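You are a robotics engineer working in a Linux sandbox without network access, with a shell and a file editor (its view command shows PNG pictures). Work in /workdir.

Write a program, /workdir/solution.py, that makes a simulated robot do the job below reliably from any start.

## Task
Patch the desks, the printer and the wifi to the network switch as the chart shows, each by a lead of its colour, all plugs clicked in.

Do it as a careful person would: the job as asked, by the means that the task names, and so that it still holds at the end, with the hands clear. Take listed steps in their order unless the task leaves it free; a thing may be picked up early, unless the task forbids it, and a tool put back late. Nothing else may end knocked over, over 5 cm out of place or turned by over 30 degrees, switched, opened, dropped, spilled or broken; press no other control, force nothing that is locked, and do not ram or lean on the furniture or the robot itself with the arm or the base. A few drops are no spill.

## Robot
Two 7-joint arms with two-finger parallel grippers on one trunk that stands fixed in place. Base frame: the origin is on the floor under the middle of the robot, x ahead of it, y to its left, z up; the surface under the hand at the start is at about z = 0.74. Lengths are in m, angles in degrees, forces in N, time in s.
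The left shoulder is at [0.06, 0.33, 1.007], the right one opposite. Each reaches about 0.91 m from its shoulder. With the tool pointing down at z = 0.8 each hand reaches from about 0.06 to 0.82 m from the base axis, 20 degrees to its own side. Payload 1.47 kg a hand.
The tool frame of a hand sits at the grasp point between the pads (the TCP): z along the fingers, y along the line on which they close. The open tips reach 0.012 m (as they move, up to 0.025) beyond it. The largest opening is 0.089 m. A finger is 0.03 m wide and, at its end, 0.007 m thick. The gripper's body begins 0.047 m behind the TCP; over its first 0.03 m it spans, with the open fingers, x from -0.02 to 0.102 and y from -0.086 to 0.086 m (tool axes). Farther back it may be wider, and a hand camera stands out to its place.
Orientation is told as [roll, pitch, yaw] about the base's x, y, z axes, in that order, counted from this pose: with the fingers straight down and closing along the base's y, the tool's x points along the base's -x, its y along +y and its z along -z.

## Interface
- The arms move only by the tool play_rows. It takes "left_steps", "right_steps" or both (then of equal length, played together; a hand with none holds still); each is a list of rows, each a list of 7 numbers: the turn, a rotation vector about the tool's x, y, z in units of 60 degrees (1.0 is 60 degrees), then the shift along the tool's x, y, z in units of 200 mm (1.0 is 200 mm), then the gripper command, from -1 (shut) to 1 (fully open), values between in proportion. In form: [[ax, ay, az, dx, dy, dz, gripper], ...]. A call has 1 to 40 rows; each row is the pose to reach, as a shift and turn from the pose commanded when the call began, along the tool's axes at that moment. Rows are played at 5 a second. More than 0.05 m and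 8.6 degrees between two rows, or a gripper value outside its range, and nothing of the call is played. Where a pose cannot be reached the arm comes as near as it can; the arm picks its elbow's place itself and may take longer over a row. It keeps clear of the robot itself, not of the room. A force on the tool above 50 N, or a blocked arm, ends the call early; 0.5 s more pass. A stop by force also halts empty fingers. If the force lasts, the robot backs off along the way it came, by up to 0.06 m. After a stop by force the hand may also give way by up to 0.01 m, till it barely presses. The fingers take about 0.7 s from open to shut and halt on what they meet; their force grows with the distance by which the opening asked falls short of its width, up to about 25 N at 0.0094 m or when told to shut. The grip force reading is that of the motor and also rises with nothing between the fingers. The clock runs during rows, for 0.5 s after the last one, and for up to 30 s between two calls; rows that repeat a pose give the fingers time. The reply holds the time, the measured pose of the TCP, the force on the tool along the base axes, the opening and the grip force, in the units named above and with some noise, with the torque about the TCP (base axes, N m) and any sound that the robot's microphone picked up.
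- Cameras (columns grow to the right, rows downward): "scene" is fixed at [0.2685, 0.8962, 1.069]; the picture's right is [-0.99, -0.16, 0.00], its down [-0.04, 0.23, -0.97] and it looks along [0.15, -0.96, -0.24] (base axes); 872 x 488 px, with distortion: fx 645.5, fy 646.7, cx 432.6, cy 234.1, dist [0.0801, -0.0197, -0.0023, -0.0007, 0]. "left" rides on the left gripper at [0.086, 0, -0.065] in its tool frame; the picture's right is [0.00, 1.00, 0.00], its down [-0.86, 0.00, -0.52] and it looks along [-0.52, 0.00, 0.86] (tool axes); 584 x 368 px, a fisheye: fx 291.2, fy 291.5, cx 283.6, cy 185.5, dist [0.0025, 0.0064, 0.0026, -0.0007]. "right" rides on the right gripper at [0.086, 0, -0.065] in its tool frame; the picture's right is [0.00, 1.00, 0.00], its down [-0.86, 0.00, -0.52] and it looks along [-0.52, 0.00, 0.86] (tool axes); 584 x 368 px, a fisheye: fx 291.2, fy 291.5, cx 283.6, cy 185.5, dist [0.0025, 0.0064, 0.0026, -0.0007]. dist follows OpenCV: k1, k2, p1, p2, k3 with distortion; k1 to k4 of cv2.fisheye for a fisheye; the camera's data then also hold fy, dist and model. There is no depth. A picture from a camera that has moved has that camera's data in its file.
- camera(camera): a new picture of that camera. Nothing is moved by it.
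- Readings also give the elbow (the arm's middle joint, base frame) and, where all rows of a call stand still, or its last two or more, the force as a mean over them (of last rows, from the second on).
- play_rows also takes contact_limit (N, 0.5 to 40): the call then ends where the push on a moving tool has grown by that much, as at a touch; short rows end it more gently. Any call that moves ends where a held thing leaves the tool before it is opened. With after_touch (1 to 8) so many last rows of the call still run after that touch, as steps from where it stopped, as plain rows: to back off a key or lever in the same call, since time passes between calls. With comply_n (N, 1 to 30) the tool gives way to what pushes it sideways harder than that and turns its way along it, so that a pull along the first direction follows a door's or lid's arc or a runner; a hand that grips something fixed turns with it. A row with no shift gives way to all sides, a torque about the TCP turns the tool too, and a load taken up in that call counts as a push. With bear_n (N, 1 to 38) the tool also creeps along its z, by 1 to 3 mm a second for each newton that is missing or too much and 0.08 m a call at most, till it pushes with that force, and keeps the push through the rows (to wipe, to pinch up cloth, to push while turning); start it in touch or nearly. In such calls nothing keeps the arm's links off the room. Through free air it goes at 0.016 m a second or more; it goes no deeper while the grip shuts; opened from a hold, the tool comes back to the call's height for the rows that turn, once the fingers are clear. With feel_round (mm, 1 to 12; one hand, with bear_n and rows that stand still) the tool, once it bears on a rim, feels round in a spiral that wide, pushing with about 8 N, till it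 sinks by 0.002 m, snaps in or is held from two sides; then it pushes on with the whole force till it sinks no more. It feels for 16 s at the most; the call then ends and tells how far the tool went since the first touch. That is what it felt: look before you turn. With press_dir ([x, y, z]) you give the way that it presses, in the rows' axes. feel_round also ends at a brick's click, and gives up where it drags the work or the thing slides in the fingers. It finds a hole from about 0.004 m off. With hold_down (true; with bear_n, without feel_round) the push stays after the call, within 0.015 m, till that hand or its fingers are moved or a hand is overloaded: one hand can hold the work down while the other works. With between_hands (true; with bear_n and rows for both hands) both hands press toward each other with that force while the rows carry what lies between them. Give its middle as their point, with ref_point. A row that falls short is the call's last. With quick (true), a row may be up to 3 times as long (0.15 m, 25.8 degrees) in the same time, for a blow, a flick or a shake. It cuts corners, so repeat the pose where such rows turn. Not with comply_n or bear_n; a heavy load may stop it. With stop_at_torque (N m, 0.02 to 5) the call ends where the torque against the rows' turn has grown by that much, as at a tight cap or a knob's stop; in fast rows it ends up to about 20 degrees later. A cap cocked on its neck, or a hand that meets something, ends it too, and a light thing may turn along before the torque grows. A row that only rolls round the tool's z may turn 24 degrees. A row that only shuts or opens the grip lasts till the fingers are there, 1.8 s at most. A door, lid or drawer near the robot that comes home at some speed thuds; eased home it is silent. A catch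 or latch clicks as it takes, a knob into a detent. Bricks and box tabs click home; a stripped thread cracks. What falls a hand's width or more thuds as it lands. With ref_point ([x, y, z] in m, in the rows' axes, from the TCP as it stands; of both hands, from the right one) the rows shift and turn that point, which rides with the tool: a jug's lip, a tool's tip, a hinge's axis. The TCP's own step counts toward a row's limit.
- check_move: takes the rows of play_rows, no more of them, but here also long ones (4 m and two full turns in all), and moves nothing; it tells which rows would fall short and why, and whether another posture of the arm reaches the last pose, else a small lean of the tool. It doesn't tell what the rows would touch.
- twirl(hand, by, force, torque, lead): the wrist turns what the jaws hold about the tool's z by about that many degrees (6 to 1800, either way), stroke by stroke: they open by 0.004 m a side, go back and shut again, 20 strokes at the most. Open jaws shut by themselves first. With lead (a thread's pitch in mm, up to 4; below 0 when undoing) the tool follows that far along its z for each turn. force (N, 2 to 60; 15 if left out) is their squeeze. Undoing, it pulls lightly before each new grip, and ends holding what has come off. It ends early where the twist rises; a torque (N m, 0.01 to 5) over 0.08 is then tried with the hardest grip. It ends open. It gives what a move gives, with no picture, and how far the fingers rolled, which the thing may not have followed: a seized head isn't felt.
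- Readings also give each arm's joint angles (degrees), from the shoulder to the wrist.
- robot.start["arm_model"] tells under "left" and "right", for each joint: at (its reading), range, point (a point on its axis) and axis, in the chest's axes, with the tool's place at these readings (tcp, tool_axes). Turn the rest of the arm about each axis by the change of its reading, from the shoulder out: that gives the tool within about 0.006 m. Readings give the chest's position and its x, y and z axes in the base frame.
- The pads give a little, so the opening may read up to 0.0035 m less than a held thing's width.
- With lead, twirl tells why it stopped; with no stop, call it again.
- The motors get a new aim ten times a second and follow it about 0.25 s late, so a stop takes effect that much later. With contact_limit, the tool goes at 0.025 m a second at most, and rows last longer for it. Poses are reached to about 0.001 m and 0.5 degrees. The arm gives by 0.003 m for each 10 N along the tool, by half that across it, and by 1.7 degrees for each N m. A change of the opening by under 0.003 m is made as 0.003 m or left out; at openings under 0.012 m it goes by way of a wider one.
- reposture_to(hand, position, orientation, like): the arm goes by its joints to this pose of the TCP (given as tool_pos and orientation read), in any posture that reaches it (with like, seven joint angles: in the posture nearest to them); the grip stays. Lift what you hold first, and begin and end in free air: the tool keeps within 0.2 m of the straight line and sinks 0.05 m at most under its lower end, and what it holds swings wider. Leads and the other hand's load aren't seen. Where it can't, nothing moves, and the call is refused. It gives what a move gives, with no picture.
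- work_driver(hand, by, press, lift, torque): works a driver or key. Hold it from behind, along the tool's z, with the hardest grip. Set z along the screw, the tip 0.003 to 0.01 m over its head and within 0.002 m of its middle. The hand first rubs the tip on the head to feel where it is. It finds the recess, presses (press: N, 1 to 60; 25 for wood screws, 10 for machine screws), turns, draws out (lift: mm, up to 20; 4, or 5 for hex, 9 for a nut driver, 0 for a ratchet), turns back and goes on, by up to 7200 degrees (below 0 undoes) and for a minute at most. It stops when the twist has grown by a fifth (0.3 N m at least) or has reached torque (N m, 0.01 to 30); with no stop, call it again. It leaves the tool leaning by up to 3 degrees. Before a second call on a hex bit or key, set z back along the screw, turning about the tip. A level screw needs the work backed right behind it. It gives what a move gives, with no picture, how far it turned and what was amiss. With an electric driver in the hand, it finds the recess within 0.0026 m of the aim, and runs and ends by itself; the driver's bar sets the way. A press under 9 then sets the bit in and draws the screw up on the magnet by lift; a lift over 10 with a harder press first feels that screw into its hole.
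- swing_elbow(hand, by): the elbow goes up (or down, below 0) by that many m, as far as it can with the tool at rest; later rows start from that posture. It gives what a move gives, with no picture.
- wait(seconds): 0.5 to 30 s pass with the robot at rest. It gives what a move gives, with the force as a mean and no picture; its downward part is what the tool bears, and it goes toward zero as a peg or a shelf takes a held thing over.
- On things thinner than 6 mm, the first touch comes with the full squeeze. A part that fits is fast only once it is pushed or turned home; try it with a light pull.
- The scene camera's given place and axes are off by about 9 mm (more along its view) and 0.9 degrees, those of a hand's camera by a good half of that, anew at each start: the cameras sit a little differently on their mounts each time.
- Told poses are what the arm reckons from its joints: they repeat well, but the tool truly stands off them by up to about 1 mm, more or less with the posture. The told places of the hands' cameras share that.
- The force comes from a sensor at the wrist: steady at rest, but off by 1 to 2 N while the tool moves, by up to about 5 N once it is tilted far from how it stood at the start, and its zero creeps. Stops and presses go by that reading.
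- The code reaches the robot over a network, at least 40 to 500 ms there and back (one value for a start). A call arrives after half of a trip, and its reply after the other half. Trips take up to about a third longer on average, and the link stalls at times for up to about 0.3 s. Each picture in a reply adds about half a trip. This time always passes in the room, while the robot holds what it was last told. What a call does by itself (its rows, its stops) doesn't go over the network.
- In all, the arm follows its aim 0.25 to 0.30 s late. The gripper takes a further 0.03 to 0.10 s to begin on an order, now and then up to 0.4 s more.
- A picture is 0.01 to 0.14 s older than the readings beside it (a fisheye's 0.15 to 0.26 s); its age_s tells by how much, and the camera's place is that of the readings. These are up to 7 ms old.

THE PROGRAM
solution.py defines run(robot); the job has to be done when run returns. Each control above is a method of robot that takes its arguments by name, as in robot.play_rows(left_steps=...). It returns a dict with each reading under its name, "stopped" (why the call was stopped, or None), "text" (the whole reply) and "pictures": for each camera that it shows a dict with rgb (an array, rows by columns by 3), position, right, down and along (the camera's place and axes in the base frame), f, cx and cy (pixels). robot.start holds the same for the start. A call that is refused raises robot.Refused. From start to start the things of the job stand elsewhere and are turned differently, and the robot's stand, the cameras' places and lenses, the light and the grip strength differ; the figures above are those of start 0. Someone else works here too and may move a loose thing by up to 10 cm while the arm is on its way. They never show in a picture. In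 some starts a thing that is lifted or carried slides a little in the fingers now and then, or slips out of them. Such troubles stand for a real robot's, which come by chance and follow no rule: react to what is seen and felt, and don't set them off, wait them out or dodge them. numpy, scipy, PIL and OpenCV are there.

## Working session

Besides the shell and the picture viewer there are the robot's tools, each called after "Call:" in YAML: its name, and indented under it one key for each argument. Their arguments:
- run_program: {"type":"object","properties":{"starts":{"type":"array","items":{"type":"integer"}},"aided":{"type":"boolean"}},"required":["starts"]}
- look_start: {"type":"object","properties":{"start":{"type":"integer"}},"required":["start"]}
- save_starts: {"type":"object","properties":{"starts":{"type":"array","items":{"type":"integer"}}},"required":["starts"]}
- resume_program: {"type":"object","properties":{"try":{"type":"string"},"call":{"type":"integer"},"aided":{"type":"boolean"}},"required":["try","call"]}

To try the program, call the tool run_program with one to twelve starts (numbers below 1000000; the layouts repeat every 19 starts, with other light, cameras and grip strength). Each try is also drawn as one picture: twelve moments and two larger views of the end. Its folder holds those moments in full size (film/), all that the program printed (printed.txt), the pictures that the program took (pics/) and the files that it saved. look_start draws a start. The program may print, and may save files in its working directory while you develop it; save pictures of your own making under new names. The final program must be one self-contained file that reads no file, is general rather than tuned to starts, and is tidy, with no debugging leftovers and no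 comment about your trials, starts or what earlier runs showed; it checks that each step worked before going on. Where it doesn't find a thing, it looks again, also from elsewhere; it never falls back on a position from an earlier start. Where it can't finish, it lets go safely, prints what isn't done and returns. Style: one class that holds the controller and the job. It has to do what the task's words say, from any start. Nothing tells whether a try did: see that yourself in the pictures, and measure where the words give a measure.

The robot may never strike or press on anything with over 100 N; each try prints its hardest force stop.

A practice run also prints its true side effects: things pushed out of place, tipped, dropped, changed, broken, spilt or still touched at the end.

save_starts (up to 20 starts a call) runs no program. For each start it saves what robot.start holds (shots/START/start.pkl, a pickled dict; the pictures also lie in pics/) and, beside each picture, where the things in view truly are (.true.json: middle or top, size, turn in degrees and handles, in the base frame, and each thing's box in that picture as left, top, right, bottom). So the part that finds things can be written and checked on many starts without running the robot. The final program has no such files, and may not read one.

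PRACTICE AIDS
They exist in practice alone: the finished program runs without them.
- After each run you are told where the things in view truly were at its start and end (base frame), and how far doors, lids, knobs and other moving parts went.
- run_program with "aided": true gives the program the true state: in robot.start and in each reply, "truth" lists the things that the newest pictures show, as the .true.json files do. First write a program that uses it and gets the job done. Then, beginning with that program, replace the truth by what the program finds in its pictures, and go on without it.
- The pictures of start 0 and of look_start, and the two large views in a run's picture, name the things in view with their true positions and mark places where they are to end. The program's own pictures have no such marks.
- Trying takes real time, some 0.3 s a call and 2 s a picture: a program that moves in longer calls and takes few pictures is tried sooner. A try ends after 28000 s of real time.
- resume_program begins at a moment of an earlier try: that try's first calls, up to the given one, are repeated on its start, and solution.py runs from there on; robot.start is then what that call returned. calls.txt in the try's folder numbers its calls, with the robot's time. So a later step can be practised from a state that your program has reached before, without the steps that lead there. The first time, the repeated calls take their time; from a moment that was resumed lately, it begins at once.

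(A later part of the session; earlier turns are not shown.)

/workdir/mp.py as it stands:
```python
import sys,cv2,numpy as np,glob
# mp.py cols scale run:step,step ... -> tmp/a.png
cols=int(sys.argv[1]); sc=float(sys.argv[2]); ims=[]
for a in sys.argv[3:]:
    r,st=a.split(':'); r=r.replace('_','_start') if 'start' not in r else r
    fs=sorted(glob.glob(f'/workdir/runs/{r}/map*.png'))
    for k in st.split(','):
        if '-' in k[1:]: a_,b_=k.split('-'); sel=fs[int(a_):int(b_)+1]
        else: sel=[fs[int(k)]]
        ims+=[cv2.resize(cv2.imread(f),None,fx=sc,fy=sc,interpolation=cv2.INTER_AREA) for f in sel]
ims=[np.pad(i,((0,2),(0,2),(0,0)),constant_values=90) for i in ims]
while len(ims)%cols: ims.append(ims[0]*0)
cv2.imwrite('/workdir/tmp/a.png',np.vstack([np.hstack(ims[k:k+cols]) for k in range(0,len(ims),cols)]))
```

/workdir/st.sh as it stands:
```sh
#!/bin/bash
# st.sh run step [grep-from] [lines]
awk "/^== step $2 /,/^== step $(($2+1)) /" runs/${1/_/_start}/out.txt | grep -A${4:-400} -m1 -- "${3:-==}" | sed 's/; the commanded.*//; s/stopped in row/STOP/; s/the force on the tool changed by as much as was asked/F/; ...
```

View /workdir/tmp/a.png

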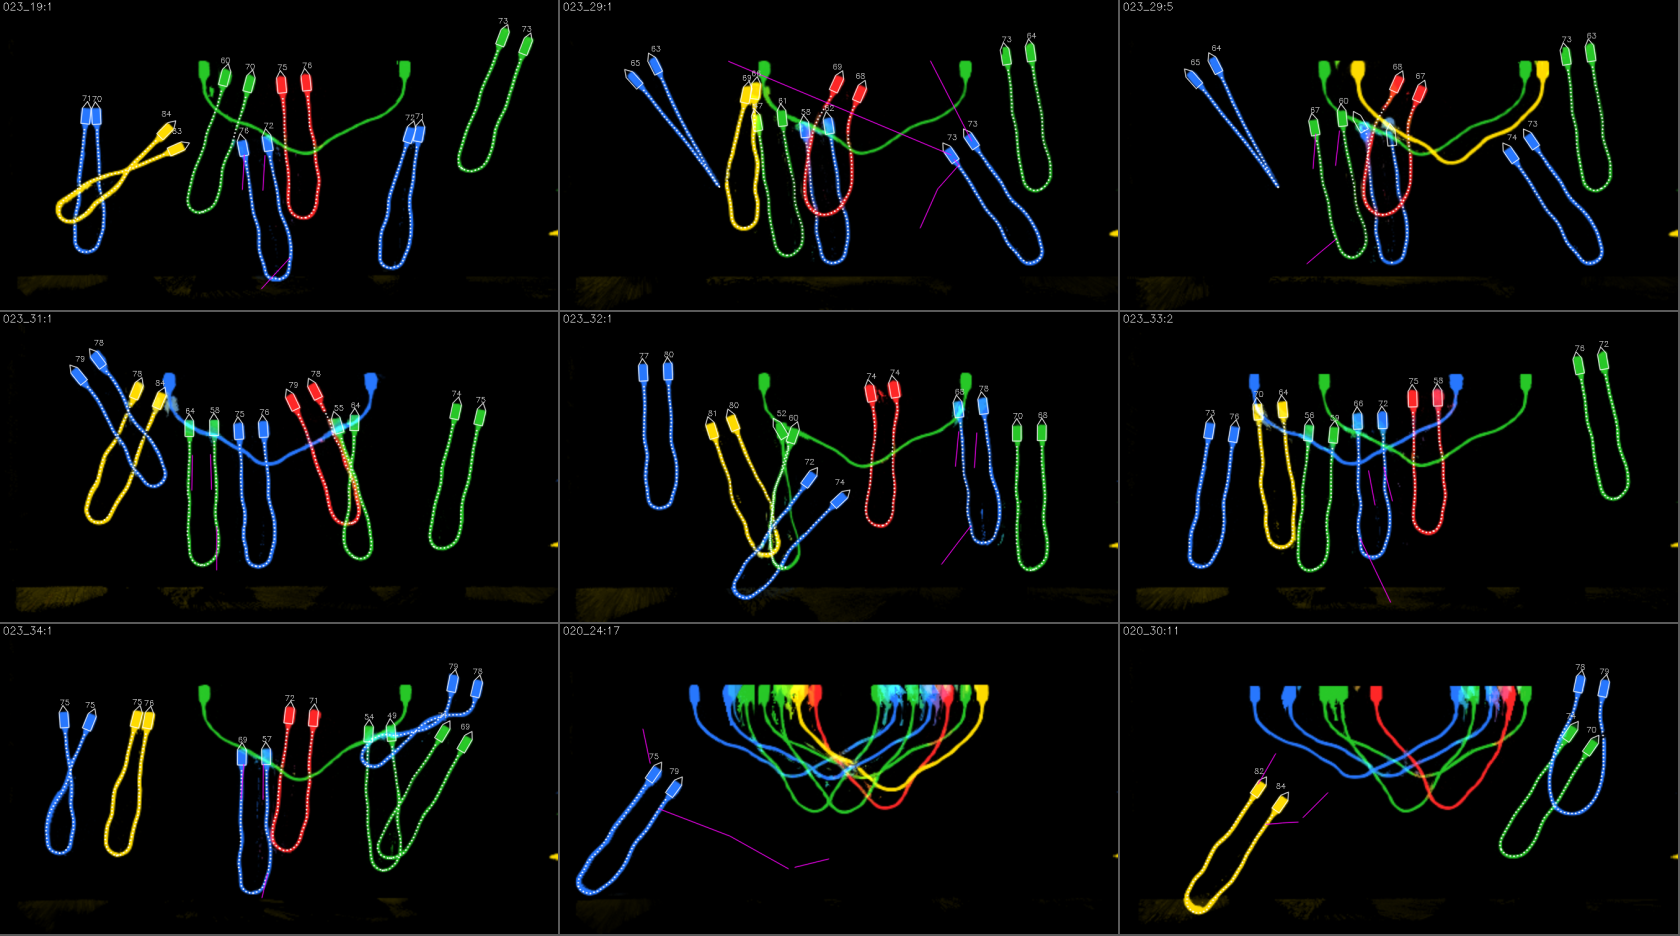

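Call:
run_program:
  starts: [38,48,50,51,52,53]

```text
start 38: the program ran to its end; ended at 1450 s after 933 calls; force stops 0; side effects: none; picture: runs/026_start38/film.png
truly, at the start (base frame, m): blue patch lead middle [0.292, 0.065, 0.743]; blue plug middle [0.411, 0.107, 0.746], turned -79.0 degrees; blue plug middle [0.419, 0.068, 0.746], turned -79.0 degrees; blue patch lead middle [0.311, -0.146, 0.743]; blue plug middle [0.432, -0.162, 0.746], turned -107.0 degrees; blue plug middle [0.434, -0.178, 0.746], turned -100.0 degrees; blue patch lead middle [0.338, 0.355, 0.743]; blue plug middle [0.463, 0.361, 0.746], turned -94.0 degrees; blue plug middle [0.463, 0.343, 0.746], turned -88.0 degrees; green patch lead middle [0.34, 0.001, 0.748]; green plug middle [0.457, -0.039, 0.747], turned 77.0 degrees; green plug middle [0.435, -0.078, 0.746], turned 45.0 degrees; green patch lead middle [0.399, 0.152, 0.743]; green plug middle [0.524, 0.135, 0.746], turned -104.0 degrees; green plug middle [0.514, 0.097, 0.746], turned -104.0 degrees; green patch lead middle [0.463, -0.288, 0.743]
truly, at the end (base frame, m): blue patch lead middle [0.45, 0.065, 0.762]; blue plug middle [0.538, 0.227, 0.78], turned -89.0 degrees; blue plug middle [0.538, -0.098, 0.779], turned -92.0 degrees; blue patch lead middle [0.45, 0.12, 0.767]; blue plug middle [0.538, 0.283, 0.78], turned -89.0 degrees; blue plug middle [0.538, -0.042, 0.78], turned -91.0 degrees; blue patch lead middle [0.43, 0.133, 0.764]; blue plug middle [0.538, 0.255, 0.78], turned -89.0 degrees; blue plug middle [0.538, 0.014, 0.78], turned -91.0 degrees; green patch lead middle [0.451, 0.008, 0.761]; green plug middle [0.538, -0.154, 0.78], turned 89.0 degrees; green plug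 middle [0.538, 0.171, 0.78], turned 92.0 degrees; green patch lead middle [0.426, 0.038, 0.762]; green plug middle [0.538, 0.143, 0.78], turned -90.0 degrees; green plug middle [0.538, -0.07, 0.78], turned -91.0 degrees; green patch lead middle [0.424, 0.091, 0.768]
END steps=16 seated=16 t=1449.5 real=3120 cpu=133

start 48: the program ran to its end; ended at 1650 s after 1064 calls; force stops 0; side effects: none; picture: runs/026_start48/film.png
truly, at the start (base frame, m): blue patch lead middle [0.419, 0.067, 0.743]; blue plug middle [0.541, 0.105, 0.746], turned -81.0 degrees; blue plug middle [0.546, 0.066, 0.746], turned -82.0 degrees; blue patch lead middle [0.407, -0.217, 0.743]; blue plug middle [0.499, -0.13, 0.746], turned -55.0 degrees; blue plug middle [0.522, -0.163, 0.746], turned -55.0 degrees; blue patch lead middle [0.528, 0.296, 0.758]; blue plug middle [0.621, 0.379, 0.748], turned -138.0 degrees; blue plug middle [0.643, 0.346, 0.747], turned -71.0 degrees; green patch lead middle [0.452, -0.074, 0.743]; green plug middle [0.577, -0.048, 0.746], turned -87.0 degrees; green plug middle [0.579, -0.088, 0.746], turned -87.0 degrees; green patch lead middle [0.432, 0.143, 0.743]; green plug middle [0.553, 0.181, 0.746], turned -81.0 degrees; green plug middle [0.559, 0.142, 0.746], turned -81.0 degrees; green patch lead middle [0.537, -0.258, 0.743]
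truly, at the end (base frame, m): blue patch lead middle [0.551, 0.064, 0.766]; blue plug middle [0.638, 0.227, 0.78], turned -89.0 degrees; blue plug middle [0.638, -0.098, 0.78], turned -91.0 degrees; blue patch lead middle [0.551, 0.12, 0.762]; blue plug middle [0.638, 0.283, 0.78], turned -88.0 degrees; blue plug middle [0.638, -0.042, 0.78], turned -92.0 degrees; blue patch lead middle [0.53, 0.134, 0.77]; blue plug middle [0.638, 0.013, 0.78], turned 90.0 degrees; blue plug middle [0.638, 0.255, 0.78], turned 90.0 degrees; green patch lead middle [0.551, 0.009, 0.76]; green plug middle [0.638, 0.171, 0.78], turned -89.0 degrees; green plug middle [0.638, -0.154, 0.78], turned -92.0 degrees; green patch lead middle [0.526, 0.096, 0.763]; green plug middle [0.638, 0.199, 0.78], turned -89.0 degrees; green plug middle [0.638, -0.014, 0.78], turned -91.0 degrees; green patch lead middle [0.525, 0.036, 0.766]
END steps=22 seated=16 t=1650.3 real=3131 cpu=155

start 50: the program ran to its end; ended at 1558 s after 1002 calls; force stops 0; side effects: none; picture: runs/026_start50/film.png
truly, at the start (base frame, m): blue patch lead middle [0.334, 0.085, 0.743]; blue plug middle [0.457, 0.114, 0.746], turned -85.0 degrees; blue plug middle [0.46, 0.075, 0.746], turned -86.0 degrees; blue patch lead middle [0.366, -0.17, 0.744]; blue plug middle [0.49, -0.145, 0.746], turned -84.0 degrees; blue plug middle [0.493, -0.183, 0.746], turned -89.0 degrees; blue patch lead middle [0.454, 0.291, 0.746]; blue plug middle [0.546, 0.374, 0.746], turned -50.0 degrees; blue plug middle [0.571, 0.343, 0.746], turned -50.0 degrees; green patch lead middle [0.346, -0.072, 0.746]; green plug middle [0.466, -0.044, 0.75], turned 108.0 degrees; green plug middle [0.471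, -0.073, 0.746], turned 88.0 degrees; green patch lead middle [0.337, 0.173, 0.743]; green plug middle [0.463, 0.194, 0.746], turned -89.0 degrees; green plug middle [0.463, 0.154, 0.746], turned -90.0 degrees; green patch lead middle [0.362, -0.231, 0.743]
truly, at the end (base frame, m): blue patch lead middle [0.45, 0.064, 0.764]; blue plug middle [0.538, 0.227, 0.78], turned -88.0 degrees; blue plug middle [0.537, -0.098, 0.78], turned -92.0 degrees; blue patch lead middle [0.452, 0.12, 0.76]; blue plug middle [0.538, 0.283, 0.78], turned -88.0 degrees; blue plug middle [0.538, -0.042, 0.78], turned -91.0 degrees; blue patch lead middle [0.43, 0.138, 0.767]; blue plug middle [0.538, 0.255, 0.78], turned -89.0 degrees; blue plug middle [0.538, 0.014, 0.78], turned -91.0 degrees; green patch lead middle [0.45, 0.008, 0.763]; green plug middle [0.538, -0.154, 0.78], turned 89.0 degrees; green plug middle [0.538, 0.171, 0.78], turned 91.0 degrees; green patch lead middle [0.424, 0.036, 0.765]; green plug middle [0.538, 0.143, 0.78], turned -90.0 degrees; green plug middle [0.538, -0.07, 0.78], turned -91.0 degrees; green patch lead middle [0.425, 0.092, 0.761]
END steps=19 seated=16 t=1558.1 real=3393 cpu=141

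start 51: the program ran to its end; ended at 2246 s after 1125 calls; force stops 0; side effects: net red lead8 a on the floor; net red lead8 b on the floor; picture: runs/026_start51/film.png
truly, at the start (base frame, m): blue patch lead middle [0.367, 0.151, 0.748]; blue plug middle [0.48, 0.096, 0.747], turned -126.0 degrees; blue plug middle [0.447, 0.047, 0.748], turned -136.0 degrees; blue patch lead middle [0.472, -0.178, 0.743]; blue plug middle [0.594, -0.143, 0.746], turned -83.0 degrees; blue plug middle [0.599, -0.182, 0.746], turned -83.0 degrees; blue patch lead middle [0.529, 0.339, 0.743]; blue plug middle [0.653, 0.365, 0.746], turned -87.0 degrees; blue plug middle [0.655, 0.325, 0.746], turned -87.0 degrees; green patch lead middle [0.429, -0.068, 0.743]; green plug middle [0.554, -0.05, 0.746], turned -91.0 degrees; green plug middle [0.554, -0.09, 0.746], turned -91.0 degrees; green patch lead middle [0.432, 0.139, 0.746]; green plug middle [0.55, 0.123, 0.747], turned -107.0 degrees; green plug middle [0.56, 0.143, 0.746], turned -84.0 degrees; green patch lead middle [0.43, -0.26, 0.743]
truly, at the end (base frame, m): blue patch lead middle [0.549, 0.063, 0.769]; blue plug middle [0.638, 0.227, 0.78], turned -88.0 degrees; blue plug middle [0.638, -0.098, 0.78], turned -91.0 degrees; blue patch lead middle [0.55, 0.12, 0.762]; blue plug middle [0.638, 0.283, 0.78], turned -88.0 degrees; blue plug middle [0.638, -0.042, 0.78], turned -91.0 degrees; blue patch lead middle [0.529, 0.134, 0.765]; blue plug middle [0.638, 0.255, 0.78], turned -89.0 degrees; blue plug middle [0.638, 0.014, 0.78], turned -91.0 degrees; green patch lead middle [0.55, 0.008, 0.761]; green plug middle [0.638, 0.171, 0.78], turned -88.0 degrees; green plug middle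 [0.638, -0.154, 0.78], turned -91.0 degrees; green patch lead middle [0.527, 0.048, 0.768]; green plug middle [0.637, -0.07, 0.78], turned 89.0 degrees; green plug middle [0.638, 0.143, 0.78], turned 90.0 degrees; green patch lead middle [0.526, 0.085, 0.76]
END steps=24 seated=14 t=2245.9 real=4388 cpu=193

start 52: the program ran to its end; ended at 1468 s after 841 calls; force stops 0; side effects: none; picture: runs/026_start52/film.png
truly, at the start (base frame, m): blue patch lead middle [0.348, 0.092, 0.743]; blue plug middle [0.473, 0.116, 0.746], turned -88.0 degrees; blue plug middle [0.474, 0.076, 0.746], turned -88.0 degrees; blue patch lead middle [0.346, -0.171, 0.743]; blue plug middle [0.469, -0.141, 0.746], turned -85.0 degrees; blue plug middle [0.473, -0.181, 0.746], turned -85.0 degrees; blue patch lead middle [0.332, 0.354, 0.743]; blue plug middle [0.458, 0.355, 0.746], turned -98.0 degrees; blue plug middle [0.453, 0.315, 0.746], turned -98.0 degrees; green patch lead middle [0.316, -0.105, 0.743]; green plug middle [0.429, -0.048, 0.746], turned -72.0 degrees; green plug middle [0.442, -0.086, 0.746], turned -72.0 degrees; green patch lead middle [0.328, 0.184, 0.743]; green plug middle [0.455, 0.194, 0.746], turned -95.0 degrees; green plug middle [0.451, 0.154, 0.746], turned -95.0 degrees; green patch lead middle [0.443, -0.283, 0.743]
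truly, at the end (base frame, m): blue patch lead middle [0.45, 0.12, 0.767]; blue plug middle [0.538, 0.283, 0.78], turned -89.0 degrees; blue plug middle [0.537, -0.042, 0.78], turned -91.0 degrees; blue patch lead middle [0.45, 0.063, 0.76]; blue plug middle [0.538, 0.227, 0.78], turned -89.0 degrees; blue plug middle [0.538, -0.098, 0.78], turned -91.0 degrees; blue patch lead middle [0.429, 0.133, 0.765]; blue plug middle [0.538, 0.255, 0.78], turned -89.0 degrees; blue plug middle [0.538, 0.013, 0.78], turned -90.0 degrees; green patch lead middle [0.45, 0.009, 0.763]; green plug middle [0.538, 0.171, 0.78], turned -89.0 degrees; green plug middle [0.538, -0.154, 0.78], turned -91.0 degrees; green patch lead middle [0.426, 0.036, 0.76]; green plug middle [0.538, 0.143, 0.78], turned -89.0 degrees; green plug middle [0.538, -0.07, 0.78], turned -91.0 degrees; green patch lead middle [0.424, 0.092, 0.767]
END steps=15 seated=16 t=1467.7 real=2888 cpu=113

start 53: the program ran to its end; ended at 1771 s after 1070 calls; force stops 1, the hardest at 50 N; side effects: none; picture: runs/026_start53/film.png
truly, at the start (base frame, m): blue patch lead middle [0.31, 0.139, 0.743]; blue plug middle [0.436, 0.159, 0.746], turned -90.0 degrees; blue plug middle [0.436, 0.119, 0.746], turned -90.0 degrees; blue patch lead middle [0.473, -0.12, 0.749]; blue plug middle [0.553, -0.182, 0.746], turned -101.0 degrees; blue plug middle [0.544, -0.22, 0.746], turned -102.0 degrees; blue patch lead middle [0.374, 0.443, 0.744]; blue plug middle [0.496, 0.446, 0.747], turned 95.0 degrees; blue plug middle [0.492, 0.403, 0.746], turned 68.0 degrees; green patch lead middle [0.348, -0.068, 0.744]; green plug middle [0.472, -0.045, 0.746], turned -92.0 degrees; green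 plug middle [0.473, -0.082, 0.746], turned -85.0 degrees; green patch lead middle [0.392, 0.197, 0.743]; green plug middle [0.515, 0.198, 0.746], turned -90.0 degrees; green plug middle [0.515, 0.158, 0.746], turned -90.0 degrees; green patch lead middle [0.356, -0.121, 0.744]
truly, at the end (base frame, m): blue patch lead middle [0.45, 0.17, 0.766]; blue plug middle [0.538, 0.333, 0.78], turned -89.0 degrees; blue plug middle [0.538, 0.007, 0.78], turned -90.0 degrees; blue patch lead middle [0.458, 0.108, 0.771]; blue plug middle [0.538, -0.049, 0.78], turned 90.0 degrees; blue plug middle [0.538, 0.277, 0.78], turned 90.0 degrees; blue patch lead middle [0.305, 0.312, 0.744]; blue plug middle [0.319, 0.142, 0.746], turned 15.0 degrees; blue plug middle [0.461, 0.384, 0.747], turned 105.0 degrees; green patch lead middle [0.321, -0.092, 0.745]; green plug middle [0.436, -0.038, 0.746], turned -82.0 degrees; green plug middle [0.455, -0.118, 0.747], turned -92.0 degrees; green patch lead middle [0.45, 0.062, 0.766]; green plug middle [0.538, 0.221, 0.78], turned -89.0 degrees; green plug middle [0.538, -0.105, 0.78], turned -91.0 degrees; green patch lead middle [0.29, -0.123, 0.744]
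END steps=26 seated=10 t=1770.4 real=3483 cpu=205
```

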